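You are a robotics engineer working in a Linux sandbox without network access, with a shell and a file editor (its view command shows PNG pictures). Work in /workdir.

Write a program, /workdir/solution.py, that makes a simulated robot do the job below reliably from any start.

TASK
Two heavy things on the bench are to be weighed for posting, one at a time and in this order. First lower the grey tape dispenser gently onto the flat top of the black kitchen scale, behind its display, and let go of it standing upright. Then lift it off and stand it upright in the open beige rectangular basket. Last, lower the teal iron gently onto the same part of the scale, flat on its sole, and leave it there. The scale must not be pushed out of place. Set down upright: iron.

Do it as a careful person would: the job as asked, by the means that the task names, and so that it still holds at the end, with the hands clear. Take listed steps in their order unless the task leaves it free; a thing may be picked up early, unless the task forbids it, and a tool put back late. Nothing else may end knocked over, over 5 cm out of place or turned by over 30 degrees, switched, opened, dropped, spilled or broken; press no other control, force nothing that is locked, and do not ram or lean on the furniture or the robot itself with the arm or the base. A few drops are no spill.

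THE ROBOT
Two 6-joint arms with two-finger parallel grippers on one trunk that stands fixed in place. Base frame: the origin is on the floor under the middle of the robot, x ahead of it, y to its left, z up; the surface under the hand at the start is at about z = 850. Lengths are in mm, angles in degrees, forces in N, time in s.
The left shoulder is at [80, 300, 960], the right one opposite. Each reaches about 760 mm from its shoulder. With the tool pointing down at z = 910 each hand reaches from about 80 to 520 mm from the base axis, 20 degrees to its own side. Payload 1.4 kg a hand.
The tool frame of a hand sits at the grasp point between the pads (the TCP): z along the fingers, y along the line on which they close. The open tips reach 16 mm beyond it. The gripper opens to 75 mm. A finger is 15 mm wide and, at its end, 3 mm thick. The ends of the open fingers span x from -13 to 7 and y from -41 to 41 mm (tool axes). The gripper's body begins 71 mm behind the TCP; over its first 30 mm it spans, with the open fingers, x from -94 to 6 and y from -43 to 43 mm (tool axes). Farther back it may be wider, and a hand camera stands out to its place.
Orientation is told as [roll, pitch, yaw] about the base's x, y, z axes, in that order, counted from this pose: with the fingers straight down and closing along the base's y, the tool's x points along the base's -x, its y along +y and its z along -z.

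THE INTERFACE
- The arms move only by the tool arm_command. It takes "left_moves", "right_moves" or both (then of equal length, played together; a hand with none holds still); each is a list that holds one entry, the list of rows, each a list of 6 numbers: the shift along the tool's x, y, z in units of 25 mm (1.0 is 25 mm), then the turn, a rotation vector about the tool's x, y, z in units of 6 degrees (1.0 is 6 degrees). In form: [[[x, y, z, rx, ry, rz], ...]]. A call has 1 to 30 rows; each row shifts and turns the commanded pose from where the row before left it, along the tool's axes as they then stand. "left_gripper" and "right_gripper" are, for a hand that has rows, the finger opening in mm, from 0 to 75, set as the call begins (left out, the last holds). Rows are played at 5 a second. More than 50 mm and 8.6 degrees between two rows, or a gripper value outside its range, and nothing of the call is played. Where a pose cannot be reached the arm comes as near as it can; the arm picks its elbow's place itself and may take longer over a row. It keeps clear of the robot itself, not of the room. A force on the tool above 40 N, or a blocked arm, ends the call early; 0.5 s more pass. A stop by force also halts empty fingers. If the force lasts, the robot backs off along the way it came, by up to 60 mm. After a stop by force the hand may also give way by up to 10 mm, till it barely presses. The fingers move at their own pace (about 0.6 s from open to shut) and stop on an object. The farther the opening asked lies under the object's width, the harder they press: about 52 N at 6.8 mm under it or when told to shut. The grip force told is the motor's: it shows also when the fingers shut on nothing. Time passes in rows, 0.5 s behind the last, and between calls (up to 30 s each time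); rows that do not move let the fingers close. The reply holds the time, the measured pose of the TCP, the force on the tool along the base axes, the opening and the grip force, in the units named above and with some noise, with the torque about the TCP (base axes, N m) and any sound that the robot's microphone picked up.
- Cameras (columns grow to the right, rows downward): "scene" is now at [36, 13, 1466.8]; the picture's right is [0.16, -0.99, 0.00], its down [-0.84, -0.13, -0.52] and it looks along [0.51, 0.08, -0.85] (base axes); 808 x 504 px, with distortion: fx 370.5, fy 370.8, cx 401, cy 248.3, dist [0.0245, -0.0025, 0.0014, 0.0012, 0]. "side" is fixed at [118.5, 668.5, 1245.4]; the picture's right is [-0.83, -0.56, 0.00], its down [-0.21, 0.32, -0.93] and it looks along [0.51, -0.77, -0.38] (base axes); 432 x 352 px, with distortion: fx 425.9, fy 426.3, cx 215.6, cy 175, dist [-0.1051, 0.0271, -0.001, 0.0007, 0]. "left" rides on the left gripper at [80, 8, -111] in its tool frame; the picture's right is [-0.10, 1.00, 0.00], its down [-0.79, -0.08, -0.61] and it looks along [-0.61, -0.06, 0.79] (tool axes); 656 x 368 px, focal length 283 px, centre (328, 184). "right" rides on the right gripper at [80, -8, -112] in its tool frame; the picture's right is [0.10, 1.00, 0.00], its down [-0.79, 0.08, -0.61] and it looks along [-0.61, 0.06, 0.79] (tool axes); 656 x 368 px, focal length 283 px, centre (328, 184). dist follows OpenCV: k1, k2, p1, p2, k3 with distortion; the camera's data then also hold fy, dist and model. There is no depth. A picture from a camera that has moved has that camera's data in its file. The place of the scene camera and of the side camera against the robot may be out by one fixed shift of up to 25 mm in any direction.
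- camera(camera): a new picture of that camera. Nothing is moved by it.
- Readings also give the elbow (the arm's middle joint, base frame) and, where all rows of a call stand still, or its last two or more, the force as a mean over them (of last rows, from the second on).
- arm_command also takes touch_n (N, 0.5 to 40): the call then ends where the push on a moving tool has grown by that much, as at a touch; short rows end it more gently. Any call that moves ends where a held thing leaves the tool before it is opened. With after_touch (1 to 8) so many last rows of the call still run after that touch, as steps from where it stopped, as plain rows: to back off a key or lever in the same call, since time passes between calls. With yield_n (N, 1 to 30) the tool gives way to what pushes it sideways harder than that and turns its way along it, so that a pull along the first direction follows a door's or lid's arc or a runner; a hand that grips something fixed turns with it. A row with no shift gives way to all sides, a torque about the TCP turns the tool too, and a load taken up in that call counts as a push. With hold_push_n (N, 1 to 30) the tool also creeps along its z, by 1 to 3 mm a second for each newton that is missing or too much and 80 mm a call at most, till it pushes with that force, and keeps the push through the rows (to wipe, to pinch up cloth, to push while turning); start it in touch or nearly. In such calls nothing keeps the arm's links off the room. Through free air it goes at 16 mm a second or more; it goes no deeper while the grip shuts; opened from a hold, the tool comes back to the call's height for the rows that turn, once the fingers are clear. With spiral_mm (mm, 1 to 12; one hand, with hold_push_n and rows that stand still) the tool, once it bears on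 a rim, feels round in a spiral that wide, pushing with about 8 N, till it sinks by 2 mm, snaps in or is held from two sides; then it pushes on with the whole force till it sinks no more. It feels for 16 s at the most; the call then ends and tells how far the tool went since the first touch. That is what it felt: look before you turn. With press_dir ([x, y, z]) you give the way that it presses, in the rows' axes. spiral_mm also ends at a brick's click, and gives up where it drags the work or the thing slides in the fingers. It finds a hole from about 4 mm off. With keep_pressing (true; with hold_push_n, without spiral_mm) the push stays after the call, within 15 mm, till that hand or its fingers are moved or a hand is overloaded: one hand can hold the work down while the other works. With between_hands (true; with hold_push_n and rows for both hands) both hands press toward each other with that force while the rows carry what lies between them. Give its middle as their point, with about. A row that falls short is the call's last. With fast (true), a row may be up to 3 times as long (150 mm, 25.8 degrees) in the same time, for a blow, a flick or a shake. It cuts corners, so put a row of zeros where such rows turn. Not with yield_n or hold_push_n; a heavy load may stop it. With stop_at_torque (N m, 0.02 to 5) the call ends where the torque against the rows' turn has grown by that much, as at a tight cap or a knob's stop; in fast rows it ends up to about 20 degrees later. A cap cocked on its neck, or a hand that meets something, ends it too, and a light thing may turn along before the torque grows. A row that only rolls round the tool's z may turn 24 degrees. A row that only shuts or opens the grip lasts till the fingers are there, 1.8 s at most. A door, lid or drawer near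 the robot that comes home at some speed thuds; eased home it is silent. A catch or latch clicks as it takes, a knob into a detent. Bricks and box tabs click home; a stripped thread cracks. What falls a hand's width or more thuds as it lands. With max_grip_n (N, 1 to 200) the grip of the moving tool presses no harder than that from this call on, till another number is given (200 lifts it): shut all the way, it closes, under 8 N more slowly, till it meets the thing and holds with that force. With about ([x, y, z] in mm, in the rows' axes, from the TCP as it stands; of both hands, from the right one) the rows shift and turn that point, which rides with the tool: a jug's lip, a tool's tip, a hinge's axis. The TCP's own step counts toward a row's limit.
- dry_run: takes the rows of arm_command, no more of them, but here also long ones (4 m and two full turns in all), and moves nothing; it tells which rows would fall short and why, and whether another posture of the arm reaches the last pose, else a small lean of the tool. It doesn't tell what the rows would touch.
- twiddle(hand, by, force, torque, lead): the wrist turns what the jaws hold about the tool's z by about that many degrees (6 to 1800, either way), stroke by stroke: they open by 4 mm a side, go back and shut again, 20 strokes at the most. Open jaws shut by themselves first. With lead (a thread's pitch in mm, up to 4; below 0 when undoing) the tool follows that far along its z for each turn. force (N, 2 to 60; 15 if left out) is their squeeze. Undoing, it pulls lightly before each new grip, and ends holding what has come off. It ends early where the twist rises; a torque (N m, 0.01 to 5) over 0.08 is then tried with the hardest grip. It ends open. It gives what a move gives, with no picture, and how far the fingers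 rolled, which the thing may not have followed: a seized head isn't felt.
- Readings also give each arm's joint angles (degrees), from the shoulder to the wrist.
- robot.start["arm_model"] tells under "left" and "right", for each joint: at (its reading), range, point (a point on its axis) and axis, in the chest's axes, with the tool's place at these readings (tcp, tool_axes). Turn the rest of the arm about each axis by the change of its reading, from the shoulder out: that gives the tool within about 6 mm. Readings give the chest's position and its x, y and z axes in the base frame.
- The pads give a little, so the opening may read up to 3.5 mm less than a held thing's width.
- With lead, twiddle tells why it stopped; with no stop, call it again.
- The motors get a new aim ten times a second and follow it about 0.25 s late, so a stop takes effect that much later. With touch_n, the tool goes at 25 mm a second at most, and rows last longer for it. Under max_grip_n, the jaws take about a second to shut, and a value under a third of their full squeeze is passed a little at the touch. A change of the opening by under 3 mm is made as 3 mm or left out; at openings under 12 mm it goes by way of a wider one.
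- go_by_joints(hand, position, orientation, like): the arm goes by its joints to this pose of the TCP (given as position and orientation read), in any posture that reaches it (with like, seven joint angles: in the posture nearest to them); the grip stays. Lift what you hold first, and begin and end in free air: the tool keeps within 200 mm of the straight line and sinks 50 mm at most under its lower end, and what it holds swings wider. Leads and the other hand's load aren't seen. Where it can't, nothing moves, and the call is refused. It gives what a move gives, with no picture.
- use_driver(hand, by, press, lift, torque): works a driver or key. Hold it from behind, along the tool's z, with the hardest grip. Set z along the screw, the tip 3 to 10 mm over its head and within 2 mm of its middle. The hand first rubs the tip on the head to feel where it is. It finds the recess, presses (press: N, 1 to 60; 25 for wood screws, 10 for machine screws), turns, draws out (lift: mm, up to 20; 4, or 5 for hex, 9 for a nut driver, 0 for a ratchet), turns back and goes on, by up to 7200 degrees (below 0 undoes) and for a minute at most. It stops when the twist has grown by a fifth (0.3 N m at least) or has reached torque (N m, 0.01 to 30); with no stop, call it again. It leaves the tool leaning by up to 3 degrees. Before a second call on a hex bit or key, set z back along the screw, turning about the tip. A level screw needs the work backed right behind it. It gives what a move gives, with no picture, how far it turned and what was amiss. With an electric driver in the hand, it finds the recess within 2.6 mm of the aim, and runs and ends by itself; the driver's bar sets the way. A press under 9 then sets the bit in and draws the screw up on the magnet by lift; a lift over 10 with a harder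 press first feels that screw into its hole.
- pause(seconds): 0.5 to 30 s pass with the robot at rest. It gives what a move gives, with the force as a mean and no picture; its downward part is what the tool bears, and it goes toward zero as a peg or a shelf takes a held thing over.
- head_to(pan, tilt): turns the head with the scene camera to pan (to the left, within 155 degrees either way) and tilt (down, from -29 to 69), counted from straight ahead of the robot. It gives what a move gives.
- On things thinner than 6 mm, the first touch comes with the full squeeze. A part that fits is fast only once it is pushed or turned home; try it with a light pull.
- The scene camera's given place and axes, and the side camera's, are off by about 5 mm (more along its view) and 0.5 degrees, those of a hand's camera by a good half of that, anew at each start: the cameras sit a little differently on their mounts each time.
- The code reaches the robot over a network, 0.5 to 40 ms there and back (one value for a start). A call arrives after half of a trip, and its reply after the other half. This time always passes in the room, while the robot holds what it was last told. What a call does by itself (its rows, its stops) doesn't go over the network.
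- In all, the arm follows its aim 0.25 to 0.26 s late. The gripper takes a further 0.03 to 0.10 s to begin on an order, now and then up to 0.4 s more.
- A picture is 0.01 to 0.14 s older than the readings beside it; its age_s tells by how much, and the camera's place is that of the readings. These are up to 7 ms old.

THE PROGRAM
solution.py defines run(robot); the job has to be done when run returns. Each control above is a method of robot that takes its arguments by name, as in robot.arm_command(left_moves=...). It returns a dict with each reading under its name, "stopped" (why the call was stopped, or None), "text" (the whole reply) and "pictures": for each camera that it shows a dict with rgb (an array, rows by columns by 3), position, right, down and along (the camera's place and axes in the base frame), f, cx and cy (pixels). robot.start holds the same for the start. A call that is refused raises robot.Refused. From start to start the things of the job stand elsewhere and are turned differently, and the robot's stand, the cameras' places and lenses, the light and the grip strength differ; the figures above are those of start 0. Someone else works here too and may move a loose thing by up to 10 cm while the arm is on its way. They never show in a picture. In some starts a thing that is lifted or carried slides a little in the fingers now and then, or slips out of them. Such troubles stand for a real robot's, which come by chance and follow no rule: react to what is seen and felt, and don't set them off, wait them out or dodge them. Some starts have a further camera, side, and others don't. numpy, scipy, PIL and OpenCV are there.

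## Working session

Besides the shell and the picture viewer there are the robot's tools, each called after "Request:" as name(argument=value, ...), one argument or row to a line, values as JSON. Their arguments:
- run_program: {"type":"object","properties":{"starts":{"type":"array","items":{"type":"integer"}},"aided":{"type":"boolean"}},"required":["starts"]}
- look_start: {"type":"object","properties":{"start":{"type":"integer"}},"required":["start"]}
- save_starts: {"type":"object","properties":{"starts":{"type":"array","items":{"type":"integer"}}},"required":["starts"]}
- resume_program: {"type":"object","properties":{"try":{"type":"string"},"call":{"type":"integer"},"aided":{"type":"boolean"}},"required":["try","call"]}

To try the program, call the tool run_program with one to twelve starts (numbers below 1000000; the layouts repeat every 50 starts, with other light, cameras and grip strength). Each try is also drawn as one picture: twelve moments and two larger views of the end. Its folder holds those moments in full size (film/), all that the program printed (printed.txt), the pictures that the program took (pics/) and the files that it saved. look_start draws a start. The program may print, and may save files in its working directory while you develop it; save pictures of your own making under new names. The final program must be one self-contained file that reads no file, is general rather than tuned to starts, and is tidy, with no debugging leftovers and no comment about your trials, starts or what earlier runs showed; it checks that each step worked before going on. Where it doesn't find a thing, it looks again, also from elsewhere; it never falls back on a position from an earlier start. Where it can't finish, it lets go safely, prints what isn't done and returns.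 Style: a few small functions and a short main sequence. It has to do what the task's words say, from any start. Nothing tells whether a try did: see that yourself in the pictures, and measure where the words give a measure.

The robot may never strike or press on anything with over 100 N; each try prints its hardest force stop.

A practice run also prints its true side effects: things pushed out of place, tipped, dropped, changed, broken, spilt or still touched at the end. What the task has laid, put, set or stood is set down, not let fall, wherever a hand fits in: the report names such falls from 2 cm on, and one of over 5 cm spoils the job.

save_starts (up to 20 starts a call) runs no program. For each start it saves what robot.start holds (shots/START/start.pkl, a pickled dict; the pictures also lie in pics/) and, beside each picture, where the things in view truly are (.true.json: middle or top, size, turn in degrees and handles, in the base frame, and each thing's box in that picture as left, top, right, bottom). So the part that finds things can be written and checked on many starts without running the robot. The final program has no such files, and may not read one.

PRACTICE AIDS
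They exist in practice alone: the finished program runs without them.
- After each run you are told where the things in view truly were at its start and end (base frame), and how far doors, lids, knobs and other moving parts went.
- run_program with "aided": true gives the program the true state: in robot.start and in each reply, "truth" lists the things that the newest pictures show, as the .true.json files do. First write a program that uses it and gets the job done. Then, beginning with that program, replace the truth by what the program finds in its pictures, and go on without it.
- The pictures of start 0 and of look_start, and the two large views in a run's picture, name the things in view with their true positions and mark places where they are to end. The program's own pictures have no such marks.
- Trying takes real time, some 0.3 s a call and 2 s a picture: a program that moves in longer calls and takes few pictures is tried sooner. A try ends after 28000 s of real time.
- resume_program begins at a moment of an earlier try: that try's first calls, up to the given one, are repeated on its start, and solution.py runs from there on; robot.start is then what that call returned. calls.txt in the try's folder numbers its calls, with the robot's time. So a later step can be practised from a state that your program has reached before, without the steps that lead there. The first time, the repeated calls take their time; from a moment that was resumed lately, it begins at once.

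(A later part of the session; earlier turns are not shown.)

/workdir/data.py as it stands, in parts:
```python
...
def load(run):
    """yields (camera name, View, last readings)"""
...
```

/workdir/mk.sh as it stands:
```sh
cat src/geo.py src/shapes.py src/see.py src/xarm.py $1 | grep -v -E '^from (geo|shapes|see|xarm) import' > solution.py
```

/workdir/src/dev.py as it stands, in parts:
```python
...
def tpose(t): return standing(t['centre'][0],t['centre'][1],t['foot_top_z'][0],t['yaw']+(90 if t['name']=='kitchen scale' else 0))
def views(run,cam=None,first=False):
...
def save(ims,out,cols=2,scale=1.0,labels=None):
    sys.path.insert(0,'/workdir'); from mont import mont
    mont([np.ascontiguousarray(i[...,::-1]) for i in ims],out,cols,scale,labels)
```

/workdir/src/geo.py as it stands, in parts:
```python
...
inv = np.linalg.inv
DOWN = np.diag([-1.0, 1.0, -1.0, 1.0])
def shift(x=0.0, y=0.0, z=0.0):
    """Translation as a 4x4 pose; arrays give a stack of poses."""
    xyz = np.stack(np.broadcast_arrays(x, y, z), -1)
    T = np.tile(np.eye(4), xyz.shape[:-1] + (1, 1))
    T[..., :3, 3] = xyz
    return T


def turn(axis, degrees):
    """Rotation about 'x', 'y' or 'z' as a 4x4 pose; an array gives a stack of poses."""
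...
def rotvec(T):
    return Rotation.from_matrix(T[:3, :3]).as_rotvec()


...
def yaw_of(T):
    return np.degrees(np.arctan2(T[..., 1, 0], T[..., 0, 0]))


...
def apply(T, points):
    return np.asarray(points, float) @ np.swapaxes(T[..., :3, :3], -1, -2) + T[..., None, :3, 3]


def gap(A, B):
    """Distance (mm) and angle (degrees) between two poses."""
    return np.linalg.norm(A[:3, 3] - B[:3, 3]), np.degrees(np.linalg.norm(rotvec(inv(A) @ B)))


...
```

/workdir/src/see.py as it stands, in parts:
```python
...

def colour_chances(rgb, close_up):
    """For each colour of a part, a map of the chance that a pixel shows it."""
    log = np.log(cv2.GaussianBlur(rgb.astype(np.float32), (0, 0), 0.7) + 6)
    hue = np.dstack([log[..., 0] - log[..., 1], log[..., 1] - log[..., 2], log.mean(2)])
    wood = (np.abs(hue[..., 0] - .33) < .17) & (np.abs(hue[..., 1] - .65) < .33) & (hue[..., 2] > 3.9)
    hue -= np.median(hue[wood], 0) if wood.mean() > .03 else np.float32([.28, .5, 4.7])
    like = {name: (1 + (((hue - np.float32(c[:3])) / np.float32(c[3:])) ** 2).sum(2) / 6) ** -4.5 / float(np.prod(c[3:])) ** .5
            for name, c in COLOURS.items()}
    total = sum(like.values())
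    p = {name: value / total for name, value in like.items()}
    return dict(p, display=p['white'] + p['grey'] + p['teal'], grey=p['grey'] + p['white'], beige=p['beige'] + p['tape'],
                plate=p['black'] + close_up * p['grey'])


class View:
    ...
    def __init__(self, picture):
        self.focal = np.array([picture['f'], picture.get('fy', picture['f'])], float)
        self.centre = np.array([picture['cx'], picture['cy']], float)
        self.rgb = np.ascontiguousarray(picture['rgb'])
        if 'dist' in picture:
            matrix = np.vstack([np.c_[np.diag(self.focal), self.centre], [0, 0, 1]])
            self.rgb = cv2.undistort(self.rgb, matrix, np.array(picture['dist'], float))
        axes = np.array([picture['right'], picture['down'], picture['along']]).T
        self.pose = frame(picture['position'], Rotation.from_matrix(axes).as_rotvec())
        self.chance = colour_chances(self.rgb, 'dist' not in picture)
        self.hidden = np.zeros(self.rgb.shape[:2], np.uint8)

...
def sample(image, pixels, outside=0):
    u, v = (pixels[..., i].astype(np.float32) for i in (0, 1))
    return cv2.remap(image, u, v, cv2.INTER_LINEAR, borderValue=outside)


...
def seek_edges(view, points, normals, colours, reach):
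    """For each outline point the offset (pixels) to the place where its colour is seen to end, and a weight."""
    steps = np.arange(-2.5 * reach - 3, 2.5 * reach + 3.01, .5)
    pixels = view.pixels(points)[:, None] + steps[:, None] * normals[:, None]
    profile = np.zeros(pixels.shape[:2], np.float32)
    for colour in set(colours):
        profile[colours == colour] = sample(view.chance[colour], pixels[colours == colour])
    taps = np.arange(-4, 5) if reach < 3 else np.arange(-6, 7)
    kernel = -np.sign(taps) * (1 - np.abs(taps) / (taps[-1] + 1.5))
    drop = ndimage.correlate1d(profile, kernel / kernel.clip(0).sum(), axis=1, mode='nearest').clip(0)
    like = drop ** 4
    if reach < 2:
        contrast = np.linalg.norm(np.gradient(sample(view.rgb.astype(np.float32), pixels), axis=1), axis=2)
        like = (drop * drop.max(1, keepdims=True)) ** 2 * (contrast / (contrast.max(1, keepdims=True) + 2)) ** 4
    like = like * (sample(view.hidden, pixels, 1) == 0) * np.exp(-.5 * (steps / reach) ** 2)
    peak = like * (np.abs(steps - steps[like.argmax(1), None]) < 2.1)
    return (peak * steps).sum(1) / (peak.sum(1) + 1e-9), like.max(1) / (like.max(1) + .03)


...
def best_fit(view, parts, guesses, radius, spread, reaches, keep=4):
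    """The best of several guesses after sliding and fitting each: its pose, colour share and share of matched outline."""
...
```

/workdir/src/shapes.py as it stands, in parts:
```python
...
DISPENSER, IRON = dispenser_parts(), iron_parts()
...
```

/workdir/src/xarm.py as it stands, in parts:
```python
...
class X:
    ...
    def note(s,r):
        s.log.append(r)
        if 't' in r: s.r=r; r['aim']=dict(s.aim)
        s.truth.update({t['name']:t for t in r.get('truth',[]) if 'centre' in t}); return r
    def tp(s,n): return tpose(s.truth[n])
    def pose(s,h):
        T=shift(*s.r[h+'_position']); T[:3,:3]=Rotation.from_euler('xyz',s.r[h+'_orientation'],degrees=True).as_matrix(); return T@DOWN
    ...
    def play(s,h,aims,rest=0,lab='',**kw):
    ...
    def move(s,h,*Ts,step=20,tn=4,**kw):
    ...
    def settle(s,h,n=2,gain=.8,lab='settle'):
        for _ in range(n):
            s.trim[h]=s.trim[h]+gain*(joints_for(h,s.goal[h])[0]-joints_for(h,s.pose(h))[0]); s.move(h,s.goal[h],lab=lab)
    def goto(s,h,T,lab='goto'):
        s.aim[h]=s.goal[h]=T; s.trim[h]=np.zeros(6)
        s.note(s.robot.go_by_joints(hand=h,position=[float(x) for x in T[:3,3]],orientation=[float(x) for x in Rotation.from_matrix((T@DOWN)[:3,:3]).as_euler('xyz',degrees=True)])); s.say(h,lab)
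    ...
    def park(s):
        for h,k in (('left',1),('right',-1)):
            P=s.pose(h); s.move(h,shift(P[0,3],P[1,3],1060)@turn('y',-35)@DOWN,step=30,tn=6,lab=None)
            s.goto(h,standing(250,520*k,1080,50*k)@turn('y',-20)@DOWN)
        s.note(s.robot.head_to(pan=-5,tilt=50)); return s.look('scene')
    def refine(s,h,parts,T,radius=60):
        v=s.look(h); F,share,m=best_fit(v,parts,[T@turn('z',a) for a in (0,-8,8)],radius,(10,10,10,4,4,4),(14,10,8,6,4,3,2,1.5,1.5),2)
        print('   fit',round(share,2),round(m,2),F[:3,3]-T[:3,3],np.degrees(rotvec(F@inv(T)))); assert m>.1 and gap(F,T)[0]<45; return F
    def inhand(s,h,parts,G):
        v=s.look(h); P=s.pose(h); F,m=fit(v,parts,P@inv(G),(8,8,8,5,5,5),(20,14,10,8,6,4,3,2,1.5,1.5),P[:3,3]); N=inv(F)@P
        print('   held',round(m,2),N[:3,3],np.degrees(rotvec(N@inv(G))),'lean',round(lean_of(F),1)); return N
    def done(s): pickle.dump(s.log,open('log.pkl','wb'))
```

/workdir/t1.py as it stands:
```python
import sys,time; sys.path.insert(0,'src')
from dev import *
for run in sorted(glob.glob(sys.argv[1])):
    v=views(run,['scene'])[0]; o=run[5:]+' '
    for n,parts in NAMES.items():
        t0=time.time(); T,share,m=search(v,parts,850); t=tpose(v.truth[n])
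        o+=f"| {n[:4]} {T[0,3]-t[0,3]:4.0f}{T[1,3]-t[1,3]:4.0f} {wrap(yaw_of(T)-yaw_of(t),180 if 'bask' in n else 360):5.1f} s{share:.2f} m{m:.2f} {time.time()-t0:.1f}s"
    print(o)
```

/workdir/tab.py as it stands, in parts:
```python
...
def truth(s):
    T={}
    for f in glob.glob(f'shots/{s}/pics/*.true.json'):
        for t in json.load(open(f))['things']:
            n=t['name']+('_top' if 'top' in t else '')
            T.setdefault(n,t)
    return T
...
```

View /workdir/tmp/a.png

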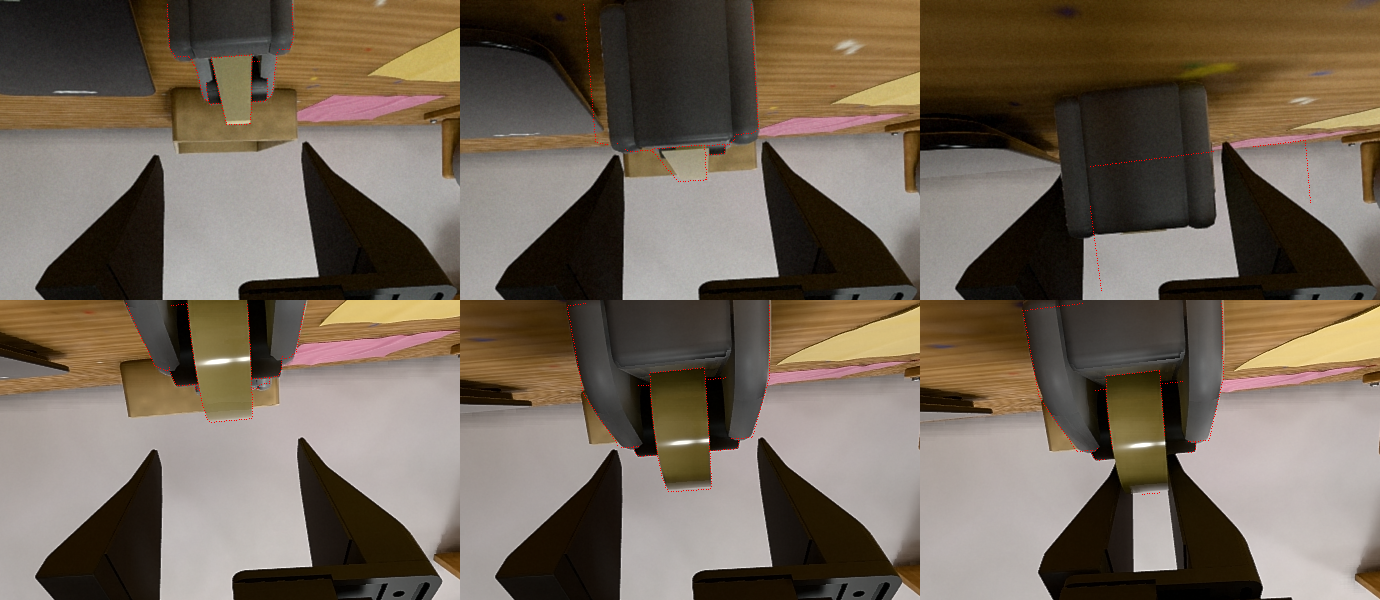

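```bash
cd /workdir && python3 - <<'EOF'
s=open('src/see.py').read()
a=s.index("    taps = np.arange(-4, 5)"); b=s.index("    like = like * (sample(view.hidden")
s=s[:a]+'''    taps = np.arange(-4, 5) if reach < 3 else np.arange(-6, 7)
    kernel = -np.sign(taps) * (1 - np.abs(taps) / (taps[-1] + 1.5))
    kernel /= kernel.clip(0).sum()
    drop = ndimage.correlate1d(profile, kernel, axis=1, mode='nearest').clip(0)
    inside = ndimage.correlate1d(profile, kernel.clip(0), axis=1, mode='nearest')
    change = np.linalg.norm(ndimage.correlate1d(sample(view.log, pixels), kernel, axis=1, mode='nearest'), axis=2)
    like = np.maximum(drop, .8 * inside * change / (change + .25)) ** 4
    if reach < 2:
        contrast = np.linalg.norm(np.gradient(sample(view.rgb.astype(np.float32), pixels), axis=1), axis=2)
        like = np.sqrt(like * like.max(1, keepdims=True)) * (contrast / (contrast.max(1, keepdims=True) + 2)) ** 4
'''+s[b:]
s=s.replace("def colour_chances(rgb, close_up):","def colour_chances(log, close_up):").replace("    log = np.log(cv2.GaussianBlur(rgb.astype(np.float32), (0, 0), 0.7) + 6)\n","")
s=s.replace("        self.chance = colour_chances(self.rgb,","        self.log = np.log(cv2.GaussianBlur(self.rgb.astype(np.float32), (0, 0), 0.7) + 6)\n        self.chance = colour_chances(self.log,")
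s=s.replace("grey=p['grey'] + p['white'],","grey=p['grey'] + p['white'] + .8 * close_up * p['black'],")
open('src/see.py','w').write(s)
EOF
python3 t1.py 'runs/005*'; python3 - <<'EOF'
import sys; sys.path.insert(0,'/workdir/src')
from dev import *
for v in views('runs/012_start11',['left'])+views('runs/011_start17',['left'])[:6]:
    T=tpose(v.truth['tape dispenser']); F,sh,m=best_fit(v,DISPENSER,[T],40,(10,10,10,4,4,4),(14,10,8,6,4,3,2,1.5,1.5));print(v.k,round(sh,2),round(m,2),F[:3,3]-T[:3,3],np.degrees(rotvec(F@inv(T))))
EOF
cat > x7.py <<'EOF'
def run(robot):
    x=X(robot); h='left'; N='tape dispenser'
    try:
        x.park(); D=DISPENSER; T=x.tp(N)
        rad=np.degrees(np.arctan2(T[1,3]-300,T[0,3]-60)); flip=0 if np.cos(np.radians(yaw_of(T)-rad))>0 else 180
        G=shift(0,0,22)@turn('z',flip)@turn('y',-30)@DOWN
        x.goto(h,T@shift(z=70)@G@shift(z=-20),lab='goto')
        for rep in range(3):
            for i in range(4):
                T0=x.tp(N); x.move(h,T0@shift(z=60)@G@shift(z=-20),lab=None); x.note(robot.pause(seconds=1.5))
                if gap(T0,x.tp(N))[0]<2: break
            assert x.truth[N]['tilt']<10
            T=x.refine(h,D,x.tp(N)); x.move(h,T@shift(z=25)@G,lab=None); T=x.refine(h,D,T,15)
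            x.move(h,T@G,step=8,lab=None); x.settle(h,1,lab=None)
            x.play(h,[],rest=5,grip=0,lab='shut'); G1=x.inhand(h,D,inv(T)@x.pose(h)); P=x.pose(h); x.goal[h]=P
            def rel(): t=x.truth[N]; return np.r_[np.array(t['centre'])-x.pose(h)[:3,3],t['tilt'],x.r[h+'_width']]
            r0=rel(); last=r0; t0=x.r['t']
            x.load[h]=(6.1,apply(inv(G1),[[0,0,22]])[0]); x.move(h,P,step=8,tn=2,lab=None)
            try:
                for A in [shift(z=35)@P]+[shift(y=40*(k%2),z=35)@P for k in range(1,15)]:
                    x.move(h,A,step=12,lab=None)
                    if np.abs(rel()-last).max()>2.5: print('SLID',round(x.r['t']-t0,1),rel()-r0); last=rel()
                x.inhand(h,D,G1); x.move(h,shift(z=-5)@P,step=4,rest=2,lab=None)
            except AssertionError as e: print('LOST',round(x.r['t']-t0,1),rel()-r0,x.r['stopped'],[(k,v) for k,v in x.r.items() if 'sound' in k or 'hear' in k]); x.goto(h,shift(z=30)@x.pose(h))
            x.goal[h]=x.pose(h); x.load[h]=(0,np.zeros(3)); x.trim[h]=np.zeros(6); x.move(h,x.goal[h],step=8,tn=2,rest=1,lab=None)
            x.play(h,[],rest=4,grip=75,lab=None)
            x.move(h,shift(z=60)@x.goal[h],lab=None)
    finally: x.done()
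EOF
sh mk.sh x7.py
```

```text
005_start1 | tape   15   7  -0.4 s0.90 m0.55 1.6s| kitc   15   1  -0.1 s1.03 m0.73 0.6s| scra   18   3  -0.4 s0.79 m0.49 0.4s| iron   16  -4   0.6 s0.96 m0.50 2.6s
005_start12 | tape   -1  13  -0.4 s0.63 m0.34 1.6s| kitc   -3  12  -0.0 s1.00 m0.71 0.7s| scra    2  13   0.0 s0.93 m0.53 0.5s| iron   -1  11   0.5 s0.94 m0.56 2.6s
005_start2 | tape    6  -2   0.6 s0.76 m0.50 1.6s| kitc    8 -10   0.2 s1.08 m0.64 0.7s| scra   18  -0   0.7 s0.71 m0.38 0.4s| iron   17 -16   0.7 s0.76 m0.63 2.3s
005_start4 | tape   -8   3   0.5 s0.81 m0.43 1.5s| kitc   -9  -4   0.1 s0.99 m0.46 0.6s| scra   10  -8 -10.4 s0.44 m0.25 0.4s| iron   -6  -8  -1.6 s0.85 m0.60 2.4s
005_start6 | tape   21  14  -1.0 s0.82 m0.52 1.6s| kitc   18  11  -0.4 s1.03 m0.76 0.6s| scra   19  11  -1.2 s0.68 m0.41 0.4s| iron   18   9  -0.7 s0.91 m0.62 2.3s
005_start7 | tape   -7   7   0.8 s0.74 m0.39 1.5s| kitc   -7   5   0.2 s0.99 m0.67 0.6s| scra   -5   7   0.4 s0.83 m0.56 0.4s| iron   -6   2   0.3 s1.00 m0.59 2.4s
10 0.54 0.61 [8.1 8.7 0.6] [2.3 0.3 0.4]
12 0.78 0.29 [ 8.   7.8 -0.8] [ 2.4 -0.   0.4]
16 0.35 0.08 [-23.3  11.3  25.2] [ 0.5  1.5 -0.1]
10 0.17 0.57 [ 9.2 -0.1  2.4] [0.1 0.7 2. ]
12 0.14 0.52 [ 9.9 -0.5  0.6] [-0.4  0.1  2.1]
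16 0.46 0.44 [9.2 0.1 1.5] [-0.2  1.9  1.9]
20 0.53 0.39 [8.9 0.3 1.7] [-0.1  2.1  2. ]
23 0.52 0.39 [10.1  0.6  4.3] [-0.   2.   2.1]
25 0.48 0.36 [ 9.4 -1.8  3.4] [-0.4  1.4  1.8]
```

Request:
run_program(
  starts=[3,5,8,10,13,15],
  aided=true,
)

```text
start 3: the program ran to its end; ended at 120 s after 97 calls; force stops 0; side effects: iron was let fall 3 cm into its place; picture: runs/013_start3/film.png
truly, at the start (base frame, mm): tape dispenser middle [352.0, 125.0, 886.0], turned -96.0 degrees; kitchen scale pan top [478.0, -50.0, 868.0], turned -90.0 degrees; scrap basket top [687.0, 166.0, 856.0], turned -13.0 degrees; iron middle [462.0, -304.0, 926.0], turned -140.0 degrees; felt square middle [442.0, 388.0, 851.0], its own corners [[350.0, 498.0, 851.0], [331.0, 302.0, 851.0], [528.0, 282.0, 852.0], [548.0, 478.0, 851.0]], 100% lying open; iron heat dial middle [450.0, -314.0, 929.0], turned to 0.0 degrees (shut 0.0, open 270.0); kitchen scale tare button middle [374.0, -105.0, 869.0], slid to -0.0 (shut 0.0, open 2.0); kitchen scale middle [460.0, -50.0, 859.0], turned -90.0 degrees; scrap basket middle [687.0, 166.0, 885.0], turned -13.0 degrees; tailors chalk drawer middle [536.0, -3.0, 688.0], slid to 0.0 (shut 0.0, open 382.0); linen square middle [715.0, 386.0, 851.0], its own corners [[606.0, 483.0, 852.0], [615.0, 288.0, 851.0], [812.0, 296.0, 853.0], [803.0, 490.0, 853.0]], 100% lying open; drum carder crank middle [546.0, 670.0, 996.0], turned to 0.0 degrees (shut 0.0, open 360.0)
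truly, at the end (base frame, mm): tape dispenser middle [354.0, 120.0, 886.0], turned -96.0 degrees; kitchen scale pan top [478.0, -50.0, 868.0], turned -90.0 degrees; scrap basket top [687.0, 166.0, 856.0], turned -13.0 degrees; iron middle [462.0, -284.0, 926.0], turned -136.0 degrees; kitchen scale middle [460.0, -50.0, 859.0], turned -90.0 degrees; kitchen scale tare button middle [374.0, -105.0, 869.0], slid to -0.0 (shut 0.0, open 2.0); felt square middle [442.0, 388.0, 851.0], its own corners [[350.0, 498.0, 851.0], [331.0, 302.0, 851.0], [528.0, 282.0, 852.0], [548.0, 478.0, 851.0]], 100% lying open; foil board middle [170.0, -700.0, 852.0], turned -180.0 degrees; tailors chalk drawer middle [536.0, -3.0, 688.0], slid to 0.0 (shut 0.0, open 382.0); iron heat dial middle [451.0, -294.0, 929.0], turned to 0.0 degrees (shut 0.0, open 270.0); embossing mill crank middle [50.0, -783.0, 1001.0], turned to 0.0 degrees (shut 0.0, open 1080.0); scrap basket middle [687.0, 166.0, 885.0], turned -13.0 degrees; foil board middle [-70.0, -700.0, 852.0], turned -180.0 degrees; embossing mill bed middle [150.0, -900.0, 885.0], slid to 0.0 (shut 0.0, open 200.0)
truly, parts that move: iron heat dial turns from 0 (shut) to 270 (open) degrees: 0 at the start, 0 to 0 on the way, 0 at the end; kitchen scale tare button slides from 0 (shut) to 2 (open) mm: -0 at the start, -0 to -0 on the way, -0 at the end; tailors chalk drawer slides from 0 (shut) to 382 (open) mm: 0 at the start, 0 to 0 on the way, 0 at the end; drum carder crank turns from 0 (shut) to 360 (open) degrees: 0 at the start, 0 to 0 on the way, 0 at the end; drum carder drum turns from 0 (shut) to 360 (open) degrees: 0 at the start, 0 to 0 on the way, 0 at the end; embossing mill crank turns from 0 (shut) to 1080 (open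) degrees: 0 at the start, 0 to 0 on the way, 0 at the end; embossing mill bed slides from 0 (shut) to 200 (open) mm: 0 at the start, 0 to 0 on the way, 0 at the end; big beads drawer slides from 0 (shut) to 382 (open) mm: 0 at the start, 0 to 0 on the way, 0 at the end

start 5: the program ran to its end; ended at 106 s after 87 calls; force stops 0; side effects: none; picture: runs/013_start5/film.png
truly, at the start (base frame, mm): tape dispenser middle [360.0, 115.0, 886.0], turned 84.0 degrees; kitchen scale pan top [478.0, -100.0, 868.0], turned -90.0 degrees; scrap basket top [675.0, 92.0, 856.0], turned -88.0 degrees; iron middle [593.0, -438.0, 926.0], turned -14.0 degrees; felt square middle [442.0, 338.0, 851.0], its own corners [[350.0, 448.0, 851.0], [331.0, 252.0, 851.0], [528.0, 232.0, 852.0], [548.0, 428.0, 851.0]], 100% lying open; kitchen scale tare button middle [374.0, -155.0, 869.0], slid to -0.0 (shut 0.0, open 2.0); kitchen scale middle [460.0, -100.0, 859.0], turned -90.0 degrees; iron heat dial middle [608.0, -442.0, 929.0], turned to 0.0 degrees (shut 0.0, open 270.0); linen square middle [715.0, 336.0, 851.0], its own corners [[606.0, 433.0, 852.0], [615.0, 238.0, 851.0], [812.0, 246.0, 853.0], [803.0, 440.0, 853.0]], 100% lying open; scrap basket middle [675.0, 92.0, 885.0], turned -88.0 degrees; tailors chalk drawer middle [536.0, -53.0, 688.0], slid to 0.0 (shut 0.0, open 382.0); drum carder crank middle [546.0, 620.0, 996.0], turned to 0.0 degrees (shut 0.0, open 360.0); drum carder drum middle [650.0, 620.0, 960.0], turned to 0.0 degrees (shut 0.0, open 360.0)
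truly, at the end (base frame, mm): tape dispenser middle [342.0, 138.0, 886.0], turned 85.0 degrees; kitchen scale pan top [478.0, -100.0, 868.0], turned -90.0 degrees; scrap basket top [675.0, 92.0, 856.0], turned -88.0 degrees; iron middle [593.0, -438.0, 926.0], turned -14.0 degrees; felt square middle [442.0, 338.0, 851.0], its own corners [[350.0, 448.0, 851.0], [331.0, 252.0, 851.0], [528.0, 232.0, 852.0], [548.0, 428.0, 851.0]], 100% lying open; kitchen scale middle [460.0, -100.0, 859.0], turned -90.0 degrees; kitchen scale tare button middle [374.0, -155.0, 869.0], slid to -0.0 (shut 0.0, open 2.0); foil board middle [170.0, -750.0, 852.0], turned -180.0 degrees; scrap basket middle [675.0, 92.0, 885.0], turned -88.0 degrees; iron heat dial middle [608.0, -442.0, 929.0], turned to 0.0 degrees (shut 0.0, open 270.0); tailors chalk drawer middle [536.0, -53.0, 688.0], slid to 0.0 (shut 0.0, open 382.0); linen square middle [715.0, 336.0, 851.0], its own corners [[606.0, 433.0, 852.0], [615.0, 238.0, 851.0], [812.0, 246.0, 853.0], [803.0, 440.0, 853.0]], 100% lying open
truly, parts that move: kitchen scale tare button slides from 0 (shut) to 2 (open) mm: -0 at the start, -0 to -0 on the way, -0 at the end; iron heat dial turns from 0 (shut) to 270 (open) degrees: 0 at the start, 0 to 0 on the way, 0 at the end; tailors chalk drawer slides from 0 (shut) to 382 (open) mm: 0 at the start, 0 to 0 on the way, 0 at the end; drum carder crank turns from 0 (shut) to 360 (open) degrees: 0 at the start, 0 to 0 on the way, 0 at the end; drum carder drum turns from 0 (shut) to 360 (open) degrees: 0 at the start, 0 to 0 on the way, 0 at the end; embossing mill crank turns from 0 (shut) to 1080 (open) degrees: 0 at the start, 0 to 0 on the way, 0 at the end; big beads drawer slides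 from 0 (shut) to 382 (open) mm: 0 at the start, 0 to 0 on the way, 0 at the end

start 8: the program ran to its end; ended at 122 s after 97 calls; force stops 0; side effects: none; picture: runs/013_start8/film.png
truly, at the start (base frame, mm): tape dispenser middle [435.0, 243.0, 886.0], turned 132.0 degrees; kitchen scale pan top [478.0, 0.0, 868.0], turned -90.0 degrees; scrap basket top [710.0, 120.0, 856.0], turned 113.0 degrees; iron middle [542.0, -292.0, 926.0], turned 146.0 degrees; felt square middle [442.0, 438.0, 851.0], its own corners [[350.0, 548.0, 851.0], [331.0, 352.0, 851.0], [528.0, 332.0, 852.0], [548.0, 528.0, 851.0]], 100% lying open; iron heat dial middle [530.0, -284.0, 929.0], turned to 0.0 degrees (shut 0.0, open 270.0); kitchen scale tare button middle [374.0, -55.0, 869.0], slid to -0.0 (shut 0.0, open 2.0); kitchen scale middle [460.0, 0.0, 859.0], turned -90.0 degrees; foil board middle [170.0, -650.0, 852.0], turned -180.0 degrees; tailors chalk drawer middle [536.0, 47.0, 688.0], slid to 0.0 (shut 0.0, open 382.0); linen square middle [715.0, 436.0, 851.0], its own corners [[606.0, 533.0, 852.0], [615.0, 338.0, 851.0], [812.0, 346.0, 853.0], [803.0, 540.0, 853.0]], 100% lying open; scrap basket middle [710.0, 120.0, 885.0], turned 113.0 degrees
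truly, at the end (base frame, mm): tape dispenser middle [437.0, 240.0, 886.0], turned 131.0 degrees; kitchen scale pan top [478.0, 0.0, 868.0], turned -90.0 degrees; scrap basket top [710.0, 120.0, 856.0], turned 113.0 degrees; iron middle [542.0, -292.0, 926.0], turned 146.0 degrees; felt square middle [442.0, 442.0, 851.0], its own corners [[353.0, 555.0, 851.0], [328.0, 360.0, 851.0], [524.0, 333.0, 852.0], [550.0, 528.0, 851.0]], 100% lying open; kitchen scale middle [460.0, 0.0, 859.0], turned -90.0 degrees; foil board middle [170.0, -650.0, 852.0], turned -180.0 degrees; embossing mill crank middle [50.0, -733.0, 1001.0], turned to 0.0 degrees (shut 0.0, open 1080.0); scrap basket middle [710.0, 120.0, 885.0], turned 113.0 degrees; kitchen scale tare button middle [374.0, -55.0, 869.0], slid to -0.0 (shut 0.0, open 2.0); tailors chalk drawer middle [536.0, 47.0, 688.0], slid to 0.0 (shut 0.0, open 382.0); linen square middle [715.0, 436.0, 851.0], its own corners [[606.0, 533.0, 852.0], [615.0, 338.0, 851.0], [812.0, 346.0, 853.0], [803.0, 540.0, 853.0]], 100% lying open; embossing mill bed middle [150.0, -850.0, 885.0], slid to 0.0 (shut 0.0, open 200.0); iron heat dial middle [530.0, -284.0, 929.0], turned to 0.0 degrees (shut 0.0, open 270.0); embossing mill pattern roll middle [50.0, -850.0, 916.0], turned to 0.0 degrees (shut 0.0, open 360.0)
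truly, parts that move: iron heat dial turns from 0 (shut) to 270 (open) degrees: 0 at the start, 0 to 0 on the way, 0 at the end; kitchen scale tare button slides from 0 (shut) to 2 (open) mm: -0 at the start, -0 to -0 on the way, -0 at the end; tailors chalk drawer slides from 0 (shut) to 382 (open) mm: 0 at the start, 0 to 0 on the way, 0 at the end; embossing mill crank turns from 0 (shut) to 1080 (open) degrees: 0 at the start, 0 to 0 on the way, 0 at the end; embossing mill bed slides from 0 (shut) to 200 (open) mm: 0 at the start, 0 to 0 on the way, 0 at the end; embossing mill pattern roll turns from 0 (shut) to 360 (open) degrees: 0 at the start, 0 to 0 on the way, 0 at the end; drum carder crank turns from 0 (shut) to 360 (open) degrees: 0 at the start, 0 to 0 on the way, 0 at the end; big beads drawer slides from 0 (shut) to 382 (open) mm: 0 at the start, 0 to 0 on the way, 0 at the end

start 10: the program ran to its end; ended at 121 s after 97 calls; force stops 0; side effects: none; picture: runs/013_start10/film.png
truly, at the start (base frame, mm): tape dispenser middle [424.0, 66.0, 886.0], turned -148.0 degrees; kitchen scale pan top [528.0, -150.0, 868.0], turned -90.0 degrees; scrap basket top [685.0, 78.0, 856.0], turned -2.0 degrees; iron middle [450.0, -429.0, 926.0], turned 152.0 degrees; felt square middle [492.0, 288.0, 851.0], its own corners [[400.0, 398.0, 851.0], [381.0, 202.0, 851.0], [578.0, 182.0, 852.0], [598.0, 378.0, 851.0]], 100% lying open; kitchen scale tare button middle [424.0, -205.0, 869.0], slid to -0.0 (shut 0.0, open 2.0); iron heat dial middle [437.0, -422.0, 929.0], turned to 0.0 degrees (shut 0.0, open 270.0); kitchen scale middle [510.0, -150.0, 859.0], turned -90.0 degrees; tailors chalk drawer middle [586.0, -103.0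, 688.0], slid to 0.0 (shut 0.0, open 382.0); drum carder crank middle [596.0, 570.0, 996.0], turned to 0.0 degrees (shut 0.0, open 360.0); scrap basket middle [685.0, 78.0, 885.0], turned -2.0 degrees; linen square middle [765.0, 286.0, 851.0], its own corners [[656.0, 383.0, 852.0], [665.0, 188.0, 851.0], [862.0, 196.0, 853.0], [853.0, 390.0, 853.0]], 100% lying open; drum carder drum middle [700.0, 570.0, 960.0], turned to 0.0 degrees (shut 0.0, open 360.0); big beads drawer middle [586.0, -103.0, 510.0], slid to 0.0 (shut 0.0, open 382.0)
truly, at the end (base frame, mm): tape dispenser middle [426.0, 86.0, 886.0], turned -149.0 degrees; kitchen scale pan top [528.0, -150.0, 868.0], turned -90.0 degrees; iron middle [450.0, -429.0, 926.0], turned 152.0 degrees; felt square middle [492.0, 288.0, 851.0], its own corners [[400.0, 398.0, 851.0], [381.0, 202.0, 851.0], [578.0, 182.0, 852.0], [598.0, 378.0, 851.0]], 100% lying open; iron heat dial middle [437.0, -422.0, 929.0], turned to 0.0 degrees (shut 0.0, open 270.0); scrap basket middle [685.0, 78.0, 885.0], turned -2.0 degrees; kitchen scale middle [510.0, -150.0, 859.0], turned -90.0 degrees; kitchen scale tare button middle [424.0, -205.0, 869.0], slid to -0.0 (shut 0.0, open 2.0); foil board middle [220.0, -800.0, 852.0], turned -180.0 degrees; tailors chalk drawer middle [586.0, -103.0, 688.0], slid to 0.0 (shut 0.0, open 382.0); embossing mill crank middle [100.0, -883.0, 1001.0], turned to 0.0 degrees (shut 0.0, open 1080.0); linen square middle [765.0, 286.0, 851.0], its own corners [[656.0, 383.0, 852.0], [665.0, 188.0, 851.0], [862.0, 196.0, 853.0], [853.0, 390.0, 853.0]], 100% lying open
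truly, parts that move: kitchen scale tare button slides from 0 (shut) to 2 (open) mm: -0 at the start, -0 to -0 on the way, -0 at the end; iron heat dial turns from 0 (shut) to 270 (open) degrees: 0 at the start, 0 to 0 on the way, 0 at the end; tailors chalk drawer slides from 0 (shut) to 382 (open) mm: 0 at the start, 0 to 0 on the way, 0 at the end; drum carder crank turns from 0 (shut) to 360 (open) degrees: 0 at the start, 0 to 0 on the way, 0 at the end; drum carder drum turns from 0 (shut) to 360 (open) degrees: 0 at the start, 0 to 0 on the way, 0 at the end; big beads drawer slides from 0 (shut) to 382 (open) mm: 0 at the start, 0 to 0 on the way, 0 at the end; embossing mill crank turns from 0 (shut) to 1080 (open) degrees: 0 at the start, 0 to 0 on the way, 0 at the end

start 13: the program ran to its end; ended at 121 s after 97 calls; force stops 0; side effects: none; picture: runs/013_start13/film.png
truly, at the start (base frame, mm): tape dispenser middle [458.0, 205.0, 886.0], turned -119.0 degrees; kitchen scale pan top [578.0, 0.0, 868.0], turned -90.0 degrees; scrap basket top [731.0, 204.0, 856.0], turned 170.0 degrees; iron middle [501.0, -294.0, 926.0], turned 148.0 degrees; iron heat dial middle [488.0, -286.0, 929.0], turned to 0.0 degrees (shut 0.0, open 270.0); felt square middle [542.0, 438.0, 851.0], its own corners [[450.0, 548.0, 851.0], [431.0, 352.0, 851.0], [628.0, 332.0, 852.0], [648.0, 528.0, 851.0]], 100% lying open; foil board middle [270.0, -650.0, 852.0], turned -180.0 degrees; kitchen scale middle [560.0, 0.0, 859.0], turned -90.0 degrees; scrap basket middle [731.0, 204.0, 885.0], turned 170.0 degrees; kitchen scale tare button middle [474.0, -55.0, 869.0], slid to -0.0 (shut 0.0, open 2.0); tailors chalk drawer middle [636.0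, 47.0, 688.0], slid to 0.0 (shut 0.0, open 382.0); foil board middle [30.0, -650.0, 852.0], turned -180.0 degrees; linen square middle [815.0, 436.0, 851.0], its own corners [[706.0, 533.0, 852.0], [715.0, 338.0, 851.0], [912.0, 346.0, 853.0], [903.0, 540.0, 853.0]], 100% lying open
truly, at the end (base frame, mm): tape dispenser middle [456.0, 211.0, 886.0], turned -120.0 degrees; kitchen scale pan top [578.0, 0.0, 868.0], turned -90.0 degrees; scrap basket top [731.0, 204.0, 856.0], turned 170.0 degrees; iron middle [501.0, -294.0, 926.0], turned 148.0 degrees; embossing mill crank middle [150.0, -733.0, 1001.0], turned to 0.0 degrees (shut 0.0, open 1080.0); kitchen scale middle [560.0, 0.0, 859.0], turned -90.0 degrees; felt square middle [542.0, 438.0, 851.0], its own corners [[450.0, 548.0, 851.0], [431.0, 352.0, 851.0], [628.0, 332.0, 852.0], [648.0, 528.0, 851.0]], 100% lying open; foil board middle [270.0, -650.0, 852.0], turned -180.0 degrees; kitchen scale tare button middle [474.0, -55.0, 869.0], slid to -0.0 (shut 0.0, open 2.0); scrap basket middle [731.0, 204.0, 885.0], turned 170.0 degrees; tailors chalk drawer middle [636.0, 47.0, 688.0], slid to 0.0 (shut 0.0, open 382.0); iron heat dial middle [488.0, -286.0, 929.0], turned to 0.0 degrees (shut 0.0, open 270.0); embossing mill bed middle [250.0, -850.0, 885.0], slid to 0.0 (shut 0.0, open 200.0); linen square middle [815.0, 436.0, 851.0], its own corners [[706.0, 533.0, 852.0], [715.0, 338.0, 851.0], [912.0, 346.0, 853.0], [903.0, 540.0, 853.0]], 100% lying open
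truly, parts that move: iron heat dial turns from 0 (shut) to 270 (open) degrees: 0 at the start, 0 to 0 on the way, 0 at the end; kitchen scale tare button slides from 0 (shut) to 2 (open) mm: -0 at the start, -0 to -0 on the way, -0 at the end; tailors chalk drawer slides from 0 (shut) to 382 (open) mm: 0 at the start, 0 to 0 on the way, 0 at the end; embossing mill bed slides from 0 (shut) to 200 (open) mm: 0 at the start, 0 to 0 on the way, 0 at the end; big beads drawer slides from 0 (shut) to 382 (open) mm: 0 at the start, 0 to 0 on the way, 0 at the end; embossing mill crank turns from 0 (shut) to 1080 (open) degrees: 0 at the start, 0 to 0 on the way, 0 at the end

start 15: the program ran to its end; ended at 100 s after 83 calls; force stops 0; side effects: none; picture: runs/013_start15/film.png
truly, at the start (base frame, mm): tape dispenser middle [382.0, 112.0, 886.0], turned -68.0 degrees; kitchen scale pan top [478.0, -100.0, 868.0], turned -90.0 degrees; scrap basket top [735.0, 95.0, 856.0], turned 81.0 degrees; iron middle [470.0, -365.0, 926.0], turned -44.0 degrees; felt square middle [442.0, 338.0, 851.0], its own corners [[350.0, 448.0, 851.0], [331.0, 252.0, 851.0], [528.0, 232.0, 852.0], [548.0, 428.0, 851.0]], 100% lying open; kitchen scale tare button middle [374.0, -155.0, 869.0], slid to -0.0 (shut 0.0, open 2.0); iron heat dial middle [481.0, -375.0, 929.0], turned to 0.0 degrees (shut 0.0, open 270.0); kitchen scale middle [460.0, -100.0, 859.0], turned -90.0 degrees; linen square middle [715.0, 336.0, 851.0], its own corners [[606.0, 433.0, 852.0], [615.0, 238.0, 851.0], [812.0, 246.0, 853.0], [803.0, 440.0, 853.0]], 100% lying open; tailors chalk drawer middle [536.0, -53.0, 688.0], slid to 0.0 (shut 0.0, open 382.0); scrap basket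 middle [735.0, 95.0, 885.0], turned 81.0 degrees; drum carder drum middle [650.0, 620.0, 960.0], turned to 0.0 degrees (shut 0.0, open 360.0)
truly, at the end (base frame, mm): tape dispenser middle [373.0, 134.0, 886.0], turned -68.0 degrees; kitchen scale pan top [478.0, -100.0, 868.0], turned -90.0 degrees; scrap basket top [735.0, 95.0, 856.0], turned 81.0 degrees; iron middle [470.0, -365.0, 926.0], turned -44.0 degrees; felt square middle [442.0, 338.0, 851.0], its own corners [[350.0, 448.0, 851.0], [331.0, 252.0, 851.0], [528.0, 232.0, 852.0], [548.0, 428.0, 851.0]], 100% lying open; kitchen scale middle [460.0, -100.0, 859.0], turned -90.0 degrees; kitchen scale tare button middle [374.0, -155.0, 869.0], slid to -0.0 (shut 0.0, open 2.0); iron heat dial middle [481.0, -375.0, 929.0], turned to 0.0 degrees (shut 0.0, open 270.0); foil board middle [170.0, -750.0, 852.0], turned -180.0 degrees; tailors chalk drawer middle [536.0, -53.0, 688.0], slid to 0.0 (shut 0.0, open 382.0); scrap basket middle [735.0, 95.0, 885.0], turned 81.0 degrees; embossing mill crank middle [50.0, -833.0, 1001.0], turned to 0.0 degrees (shut 0.0, open 1080.0); linen square middle [715.0, 336.0, 851.0], its own corners [[606.0, 433.0, 852.0], [615.0, 238.0, 851.0], [812.0, 246.0, 853.0], [803.0, 440.0, 853.0]], 100% lying open
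truly, parts that move: kitchen scale tare button slides from 0 (shut) to 2 (open) mm: -0 at the start, -0 to -0 on the way, -0 at the end; iron heat dial turns from 0 (shut) to 270 (open) degrees: 0 at the start, 0 to 0 on the way, 0 at the end; tailors chalk drawer slides from 0 (shut) to 382 (open) mm: 0 at the start, 0 to 0 on the way, 0 at the end; drum carder drum turns from 0 (shut) to 360 (open) degrees: 0 at the start, 0 to 0 on the way, 0 at the end; embossing mill crank turns from 0 (shut) to 1080 (open) degrees: 0 at the start, 0 to 0 on the way, 0 at the end; drum carder crank turns from 0 (shut) to 360 (open) degrees: 0 at the start, 0 to 0 on the way, 0 at the end; big beads drawer slides from 0 (shut) to 382 (open) mm: 0 at the start, 0 to 0 on the way, 0 at the end
```

```bash
cd /workdir && for d in runs/013_*; do echo $d; grep -v -E 'goto|fit' $d/out.txt | cut -c1-150; done
```

```text
runs/013_start10
shut    18.2 err [ 0.7 -1.7 -1. ] w 58.0 56.3 | [424, 67, 886] -148 0 850  
   held 0.52 [ 0.8  1.9 21.3] [-0.   1.  -0.5] lean 2.8
SLID 7.6 [ 0.1  1.4 -3.7  1.   0. ]
SLID 8.9 [-0.2 -1.3 -2.8  2.   0. ]
SLID 12.9 [ 0.2  1.6 -4.   1.   0. ]
   held 0.6 [ 0.7  2.1 24.4] [-0.3 -1.3  0.2] lean 2.4
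shut    55.0 err [ 1.7 -0.4 -0.1] w 58.0 55.9 | [425, 70, 886] -148 0 850  
   held 0.56 [-0.7  1.8 22.1] [-0.2  1.1 -0.6] lean 2.8
SLID 17.0 [-0.2 -0.3 -2.6  2.   0. ]
SLID 21.0 [ 0.5  2.6 -3.2  1.   0. ]
   held 0.6 [-0.8  1.8 25.1] [-0.3 -1.3  0.1] lean 2.2
shut    92.2 err [ 1.3 -1.   0.4] w 58.0 55.3 | [426, 75, 886] -148 0 850  
   held 0.57 [ 0.1  1.8 22.9] [-0.   1.1 -0.4] lean 2.9
SLID 3.1 [ -3.4  -1.5 -38.2   0.   -0.4]
SLID 5.7 [ -1.6   1.4 -38.    1.   -0.4]
SLID 7.0 [ -1.6  -2.4 -36.6   2.   -0.4]
SLID 8.4 [ -1.4   0.9 -37.9   1.   -0.4]
SLID 12.3 [ -2.4  -2.5 -36.7   2.   -0.4]
SLID 13.6 [ -1.6   1.3 -37.9   1.   -0.4]
SLID 14.9 [ -1.7  -1.5 -37.    2.   -0.4]
SLID 18.9 [ -1.7   1.4 -37.9   1.   -0.4]
SLID 20.2 [ -2.4  -2.4 -37.1   2.   -0.4]
SLID 21.5 [ -1.4   1.5 -38.1   1.   -0.4]
   held 0.22 [ 8.8  3.9 34.2] [  0.5 -14.2  -1.6] lean 12.9
runs/013_start13
shut    17.6 err [ 1.6 -0.9 -0.2] w 57.7 54.8 | [457, 205, 886] -119 0 850  
   held 0.36 [ 1.4  2.2 20.5] [ 0.1  0.6 -0.3] lean 1.1
   held 0.28 [ 1.3  2.  21. ] [-0.2 -0.4 -0. ] lean 1.2
shut    55.1 err [ 1.6 -0.8 -0.7] w 57.7 55.0 | [456, 207, 886] -120 0 850  
   held 0.35 [ 1.4  2.1 19.6] [-0.2  0.3 -0.1] lean 0.9
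SLID 5.0 [ 0.6  1.3 -4.9  1.   0. ]
SLID 18.5 [  0.1   1.7 -11.5   1.    0. ]
   held 0.35 [ 2.3  1.8 29.9] [-0.3 -1.9  0.1] lean 1.5
shut    92.3 err [ 2.1 -0.1  0.6] w 57.7 55.3 | [456, 209, 886] -120 0 850  
   held 0.37 [ 0.1  2.2 21.6] [ 0.   0.8 -0.3] lean 1.1
   held 0.28 [-0.2  2.  22.3] [-0.2  0.2 -0. ] lean 1.7
runs/013_start15
shut    17.8 err [ 0.5  1.  -1.1] w 57.7 56.2 | [381, 112, 886] -68 0 850  
   held 0.4 [-1.8  1.3 20.2] [-0.2  0.4 -0.1] lean 3.4
LOST 4.1 [  2.9  -9.7 -45.1   0.  -38.8] stopped in row 4 (left hand): the held thing left the tool; the commanded pose is now the measured one []
shut    35.5 err [ 0.9 -0.3  0.9] w 57.7 55.6 | [372, 136, 886] -68 0 850  
   held 0.4 [-1.1  1.  21.7] [-0.3  0.3 -0.1] lean 3.5
SLID 14.3 [-2.2  0.2 -5.6  4.   0.3]
   held 0.47 [ 0.   0.8 27. ] [-0.4  4.3 -0.1] lean 0.9
shut    72.6 err [ 0.5 -0.2 -1.6] w 57.7 55.8 | [371, 134, 886] -68 0 850  
   held 0.38 [-1.2  1.4 19.5] [-0.1  0.4 -0.1] lean 3.4
SLID 15.6 [-0.1  1.2 -3.5  1.   0.3]
   held 0.42 [-1.1  0.7 22. ] [-0.5  1.6 -0.1] lean 2.5
runs/013_start3
shut    17.4 err [0.4 0.1 0.2] w 57.8 57.0 | [352, 125, 886] -96 0 850  
   held 0.38 [-0.1  1.  21.7] [ 0.   0.6 -0.2] lean 1.4
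   held 0.4 [-0.2  1.  21.8] [ 0.  0. -0.] lean 1.2
shut    54.4 err [ 0.5 -0.3 -0.5] w 57.8 56.5 | [354, 124, 886] -96 0 850  
   held 0.39 [-0.4  1.2 21.3] [-0.5  0.4 -0.2] lean 1.4
SLID 3.6 [-1.6 -2.9 -0.2  0.   0. ]
SLID 5.0 [-0.4  0.2 -0.7  1.   0. ]
SLID 6.3 [-1.8 -2.8 -0.6  1.   0. ]
SLID 7.6 [-0.9 -0.1 -0.3  0.   0. ]
SLID 8.9 [-1.6 -3.  -0.3  0.   0. ]
SLID 10.3 [-0.6 -0.5 -0.7  1.   0. ]
SLID 11.6 [-1.6 -3.3 -0.4  1.   0. ]
SLID 12.9 [-1.   0.  -0.3  0.   0. ]
SLID 16.8 [-1.1 -3.4 -0.4  0.   0. ]
SLID 18.2 [-1.4  0.  -0.5  1.   0. ]
SLID 19.5 [-1.3 -2.8 -0.7  0.   0. ]
   held 0.42 [-0.2  1.2 21.3] [-0.   0.1  0.1] lean 0.9
shut    91.2 err [ 0.6  0.3 -0.8] w 57.8 56.6 | [354, 121, 886] -96 0 850  
   held 0.4 [-0.7  1.1 20.8] [-0.2  0.5 -0.2] lean 1.4
   held 0.42 [-0.2  1.1 20.9] [-0.1 -0.   0.1] lean 1.1
runs/013_start5
shut    17.9 err [ 0.2 -0.6 -0.6] w 57.8 59.0 | [360, 115, 886] 84 0 850  
   held 0.51 [ 0.4  0.4 20.4] [-0.  -0.9 -0.2] lean 4.0
SLID 10.5 [-0.1  1.3 -2.9  2.   0. ]
   held 0.48 [ 0.1  0.1 22.7] [ 0.1 -1.5 -0.1] lean 3.1
shut    55.1 err [-1.1  0.4 -0.5] w 57.8 58.8 | [359, 114, 886] 84 0 850  
   held 0.5 [ 1.1  0.3 20.5] [-0.  -0.8 -0.2] lean 4.0
SLID 18.4 [-1.   1.7 -2.9  2.   0.2]
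   held 0.48 [ 0.8  0.3 23.2] [ 0.2 -2.1 -0.2] lean 2.8
shut    92.3 err [ 0.2 -0.1  0.4] w 57.8 58.6 | [357, 112, 886] 85 0 850  
   held 0.55 [ 0.8  0.2 22.1] [ 0.1 -0.1  0. ] lean 5.0
LOST 9.2 [ -2.3 -19.2 -45.3   1.  -38.8] stopped in row 4 (left hand): the held thing left the tool; the commanded pose is now the measured one []
runs/013_start8
shut    17.7 err [ 0.  -0.3 -0.1] w 57.8 59.7 | [435, 243, 886] 132 0 850  
   held 0.4 [ 0.3 -0.9 22.2] [0.1 0.4 0.2] lean 4.2
SLID 2.7 [-1.   0.6 -4.9  1.   0.2]
SLID 9.4 [-0.9 -2.1 -4.9  1.   0. ]
SLID 16.1 [-1.1  1.  -7.1  2.   0. ]
   held 0.51 [ 0.9 -0.5 29. ] [ 0.3 -1.9 -0.4] lean 3.2
shut    55.3 err [-0.3  1.   0.1] w 58.0 60.4 | [436, 242, 886] 132 0 850  
   held 0.31 [ 1.5 -0.4 22.1] [ 0.6  0.3 -0.8] lean 4.3
SLID 5.4 [-0.4  0.  -4.8  2.   0. ]
   held 0.46 [ 2.  -0.2 26.7] [-0.1 -1.4  0.3] lean 3.3
shut    93.0 err [-0.1 -0.3 -0.5] w 57.8 60.1 | [437, 240, 886] 131 0 850  
   held 0.37 [ 0.3 -0.7 21.1] [0.  0.1 0.1] lean 4.2
SLID 4.5 [ -0.4  -2.1 -35.1   1.   -0.3]
SLID 8.6 [ -0.8   1.1 -36.1   1.   -0.3]
SLID 12.6 [ -0.5  -1.9 -35.5   0.   -0.3]
SLID 14.0 [ -0.6   1.  -36.    1.   -0.3]
SLID 15.3 [  0.1  -2.3 -36.    0.   -0.3]
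SLID 16.7 [ -0.9   0.3 -36.5   1.   -0.5]
   held 0.23 [ 8.4 -2.5 33.5] [ -0.9 -13.9   1.2] lean 10.1
```

```bash
cd /workdir && python3 - <<'EOF'
import sys; sys.path.insert(0,'/workdir/src')
from dev import *
for run in ('runs/013_start3','runs/008_start3'):
  log=pickle.load(open(run+'/log.pkl','rb'))
  for r in log[:6]:
    t=[t for t in r.get('truth',[]) if t['name']=='iron']
    print(r.get('t'),r.get('right_position'),r.get('right_orientation'),r.get('right_ft_force'),t and (t[0]['centre'],t[0]['yaw'],t[0]['tilt']),[(k,v) for k,v in r.items() if 'sound' in k or 'hear' in k])
log=pickle.load(open('runs/013_start3/log.pkl','rb'))
P=log[0]['pictures']; save([P['scene']['rgb'][100:468,150:806],P['right']['rgb']],'tmp/a.png',2,1)
print(open('runs/013_start3/calls.txt').read()[:150])
EOF
```

```text
0.0 [389.4, -220.7, 886.1] [0.6, -0.5, 0.1] [1.0, -0.7, -0.2] ([462.0, -304.0, 926.0], -140.0, 0) []
1.8 [389.4, -220.8, 886.2] [0.6, -0.6, 0.1] [-0.2, -0.4, 0.0] ([462.0, -304.0, 926.0], -140.0, 0) []
3.0 [389.4, -220.7, 886.2] [0.6, -0.5, 0.1] [0.0, 0.0, 0.5] ([462.0, -304.0, 926.0], -140.0, 0) []
4.8 [389.2, -221.8, 1055.4] [0.0, -34.1, 0.2] [4.3, -0.2, 2.1] ([462.0, -284.0, 926.0], -136.0, 0) []
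6.2 [249.8, -520.2, 1079.8] [-0.5, -20.4, -50.1] [-2.7, 2.2, -2.8] ([462.0, -284.0, 926.0], -136.0, 0) []
7.3 [249.6, -520.4, 1079.8] [-0.4, -20.4, -50.0] [-1.2, 2.9, -2.6] ([462.0, -284.0, 926.0], -136.0, 0) []
0.0 [389.4, -220.7, 886.1] [0.6, -0.5, 0.1] [1.0, -0.7, -0.2] ([462.0, -304.0, 926.0], -140.0, 0) []
2.3 [389.5, -220.9, 886.2] [0.6, -0.6, 0.1] [0.2, -0.2, 0.1] ([462.0, -304.0, 926.0], -140.0, 0) []
3.5 [389.4, -220.7, 886.2] [0.6, -0.6, 0.1] [0.0, 0.0, 0.5] ([462.0, -304.0, 926.0], -140.0, 0) []
5.7 [389.9, -220.6, 1059.5] [0.5, -29.5, -0.1] [4.0, 0.1, 3.1] ([481.0, -285.0, 926.0], -144.0, 0) []
7.1 [249.5, -520.2, 1079.5] [-0.1, -20.2, -50.0] [-3.2, 3.6, -4.3] ([481.0, -285.0, 926.0], -144.0, 0) []
8.2 [249.5, -520.3, 1079.6] [-0.2, -20.2, -50.0] [-1.5, 0.7, -3.2] ([481.0, -285.0, 926.0], -144.0, 0) []
1 1.8 s arm_command
2 3.0 s go_by_joints
3 4.8 s arm_command
4 6.2 s go_by_joints
5 7.3 s head_to
6 7.3 s camera
7 9.2 s go_by_joints
8 9.9 s arm_comm
```

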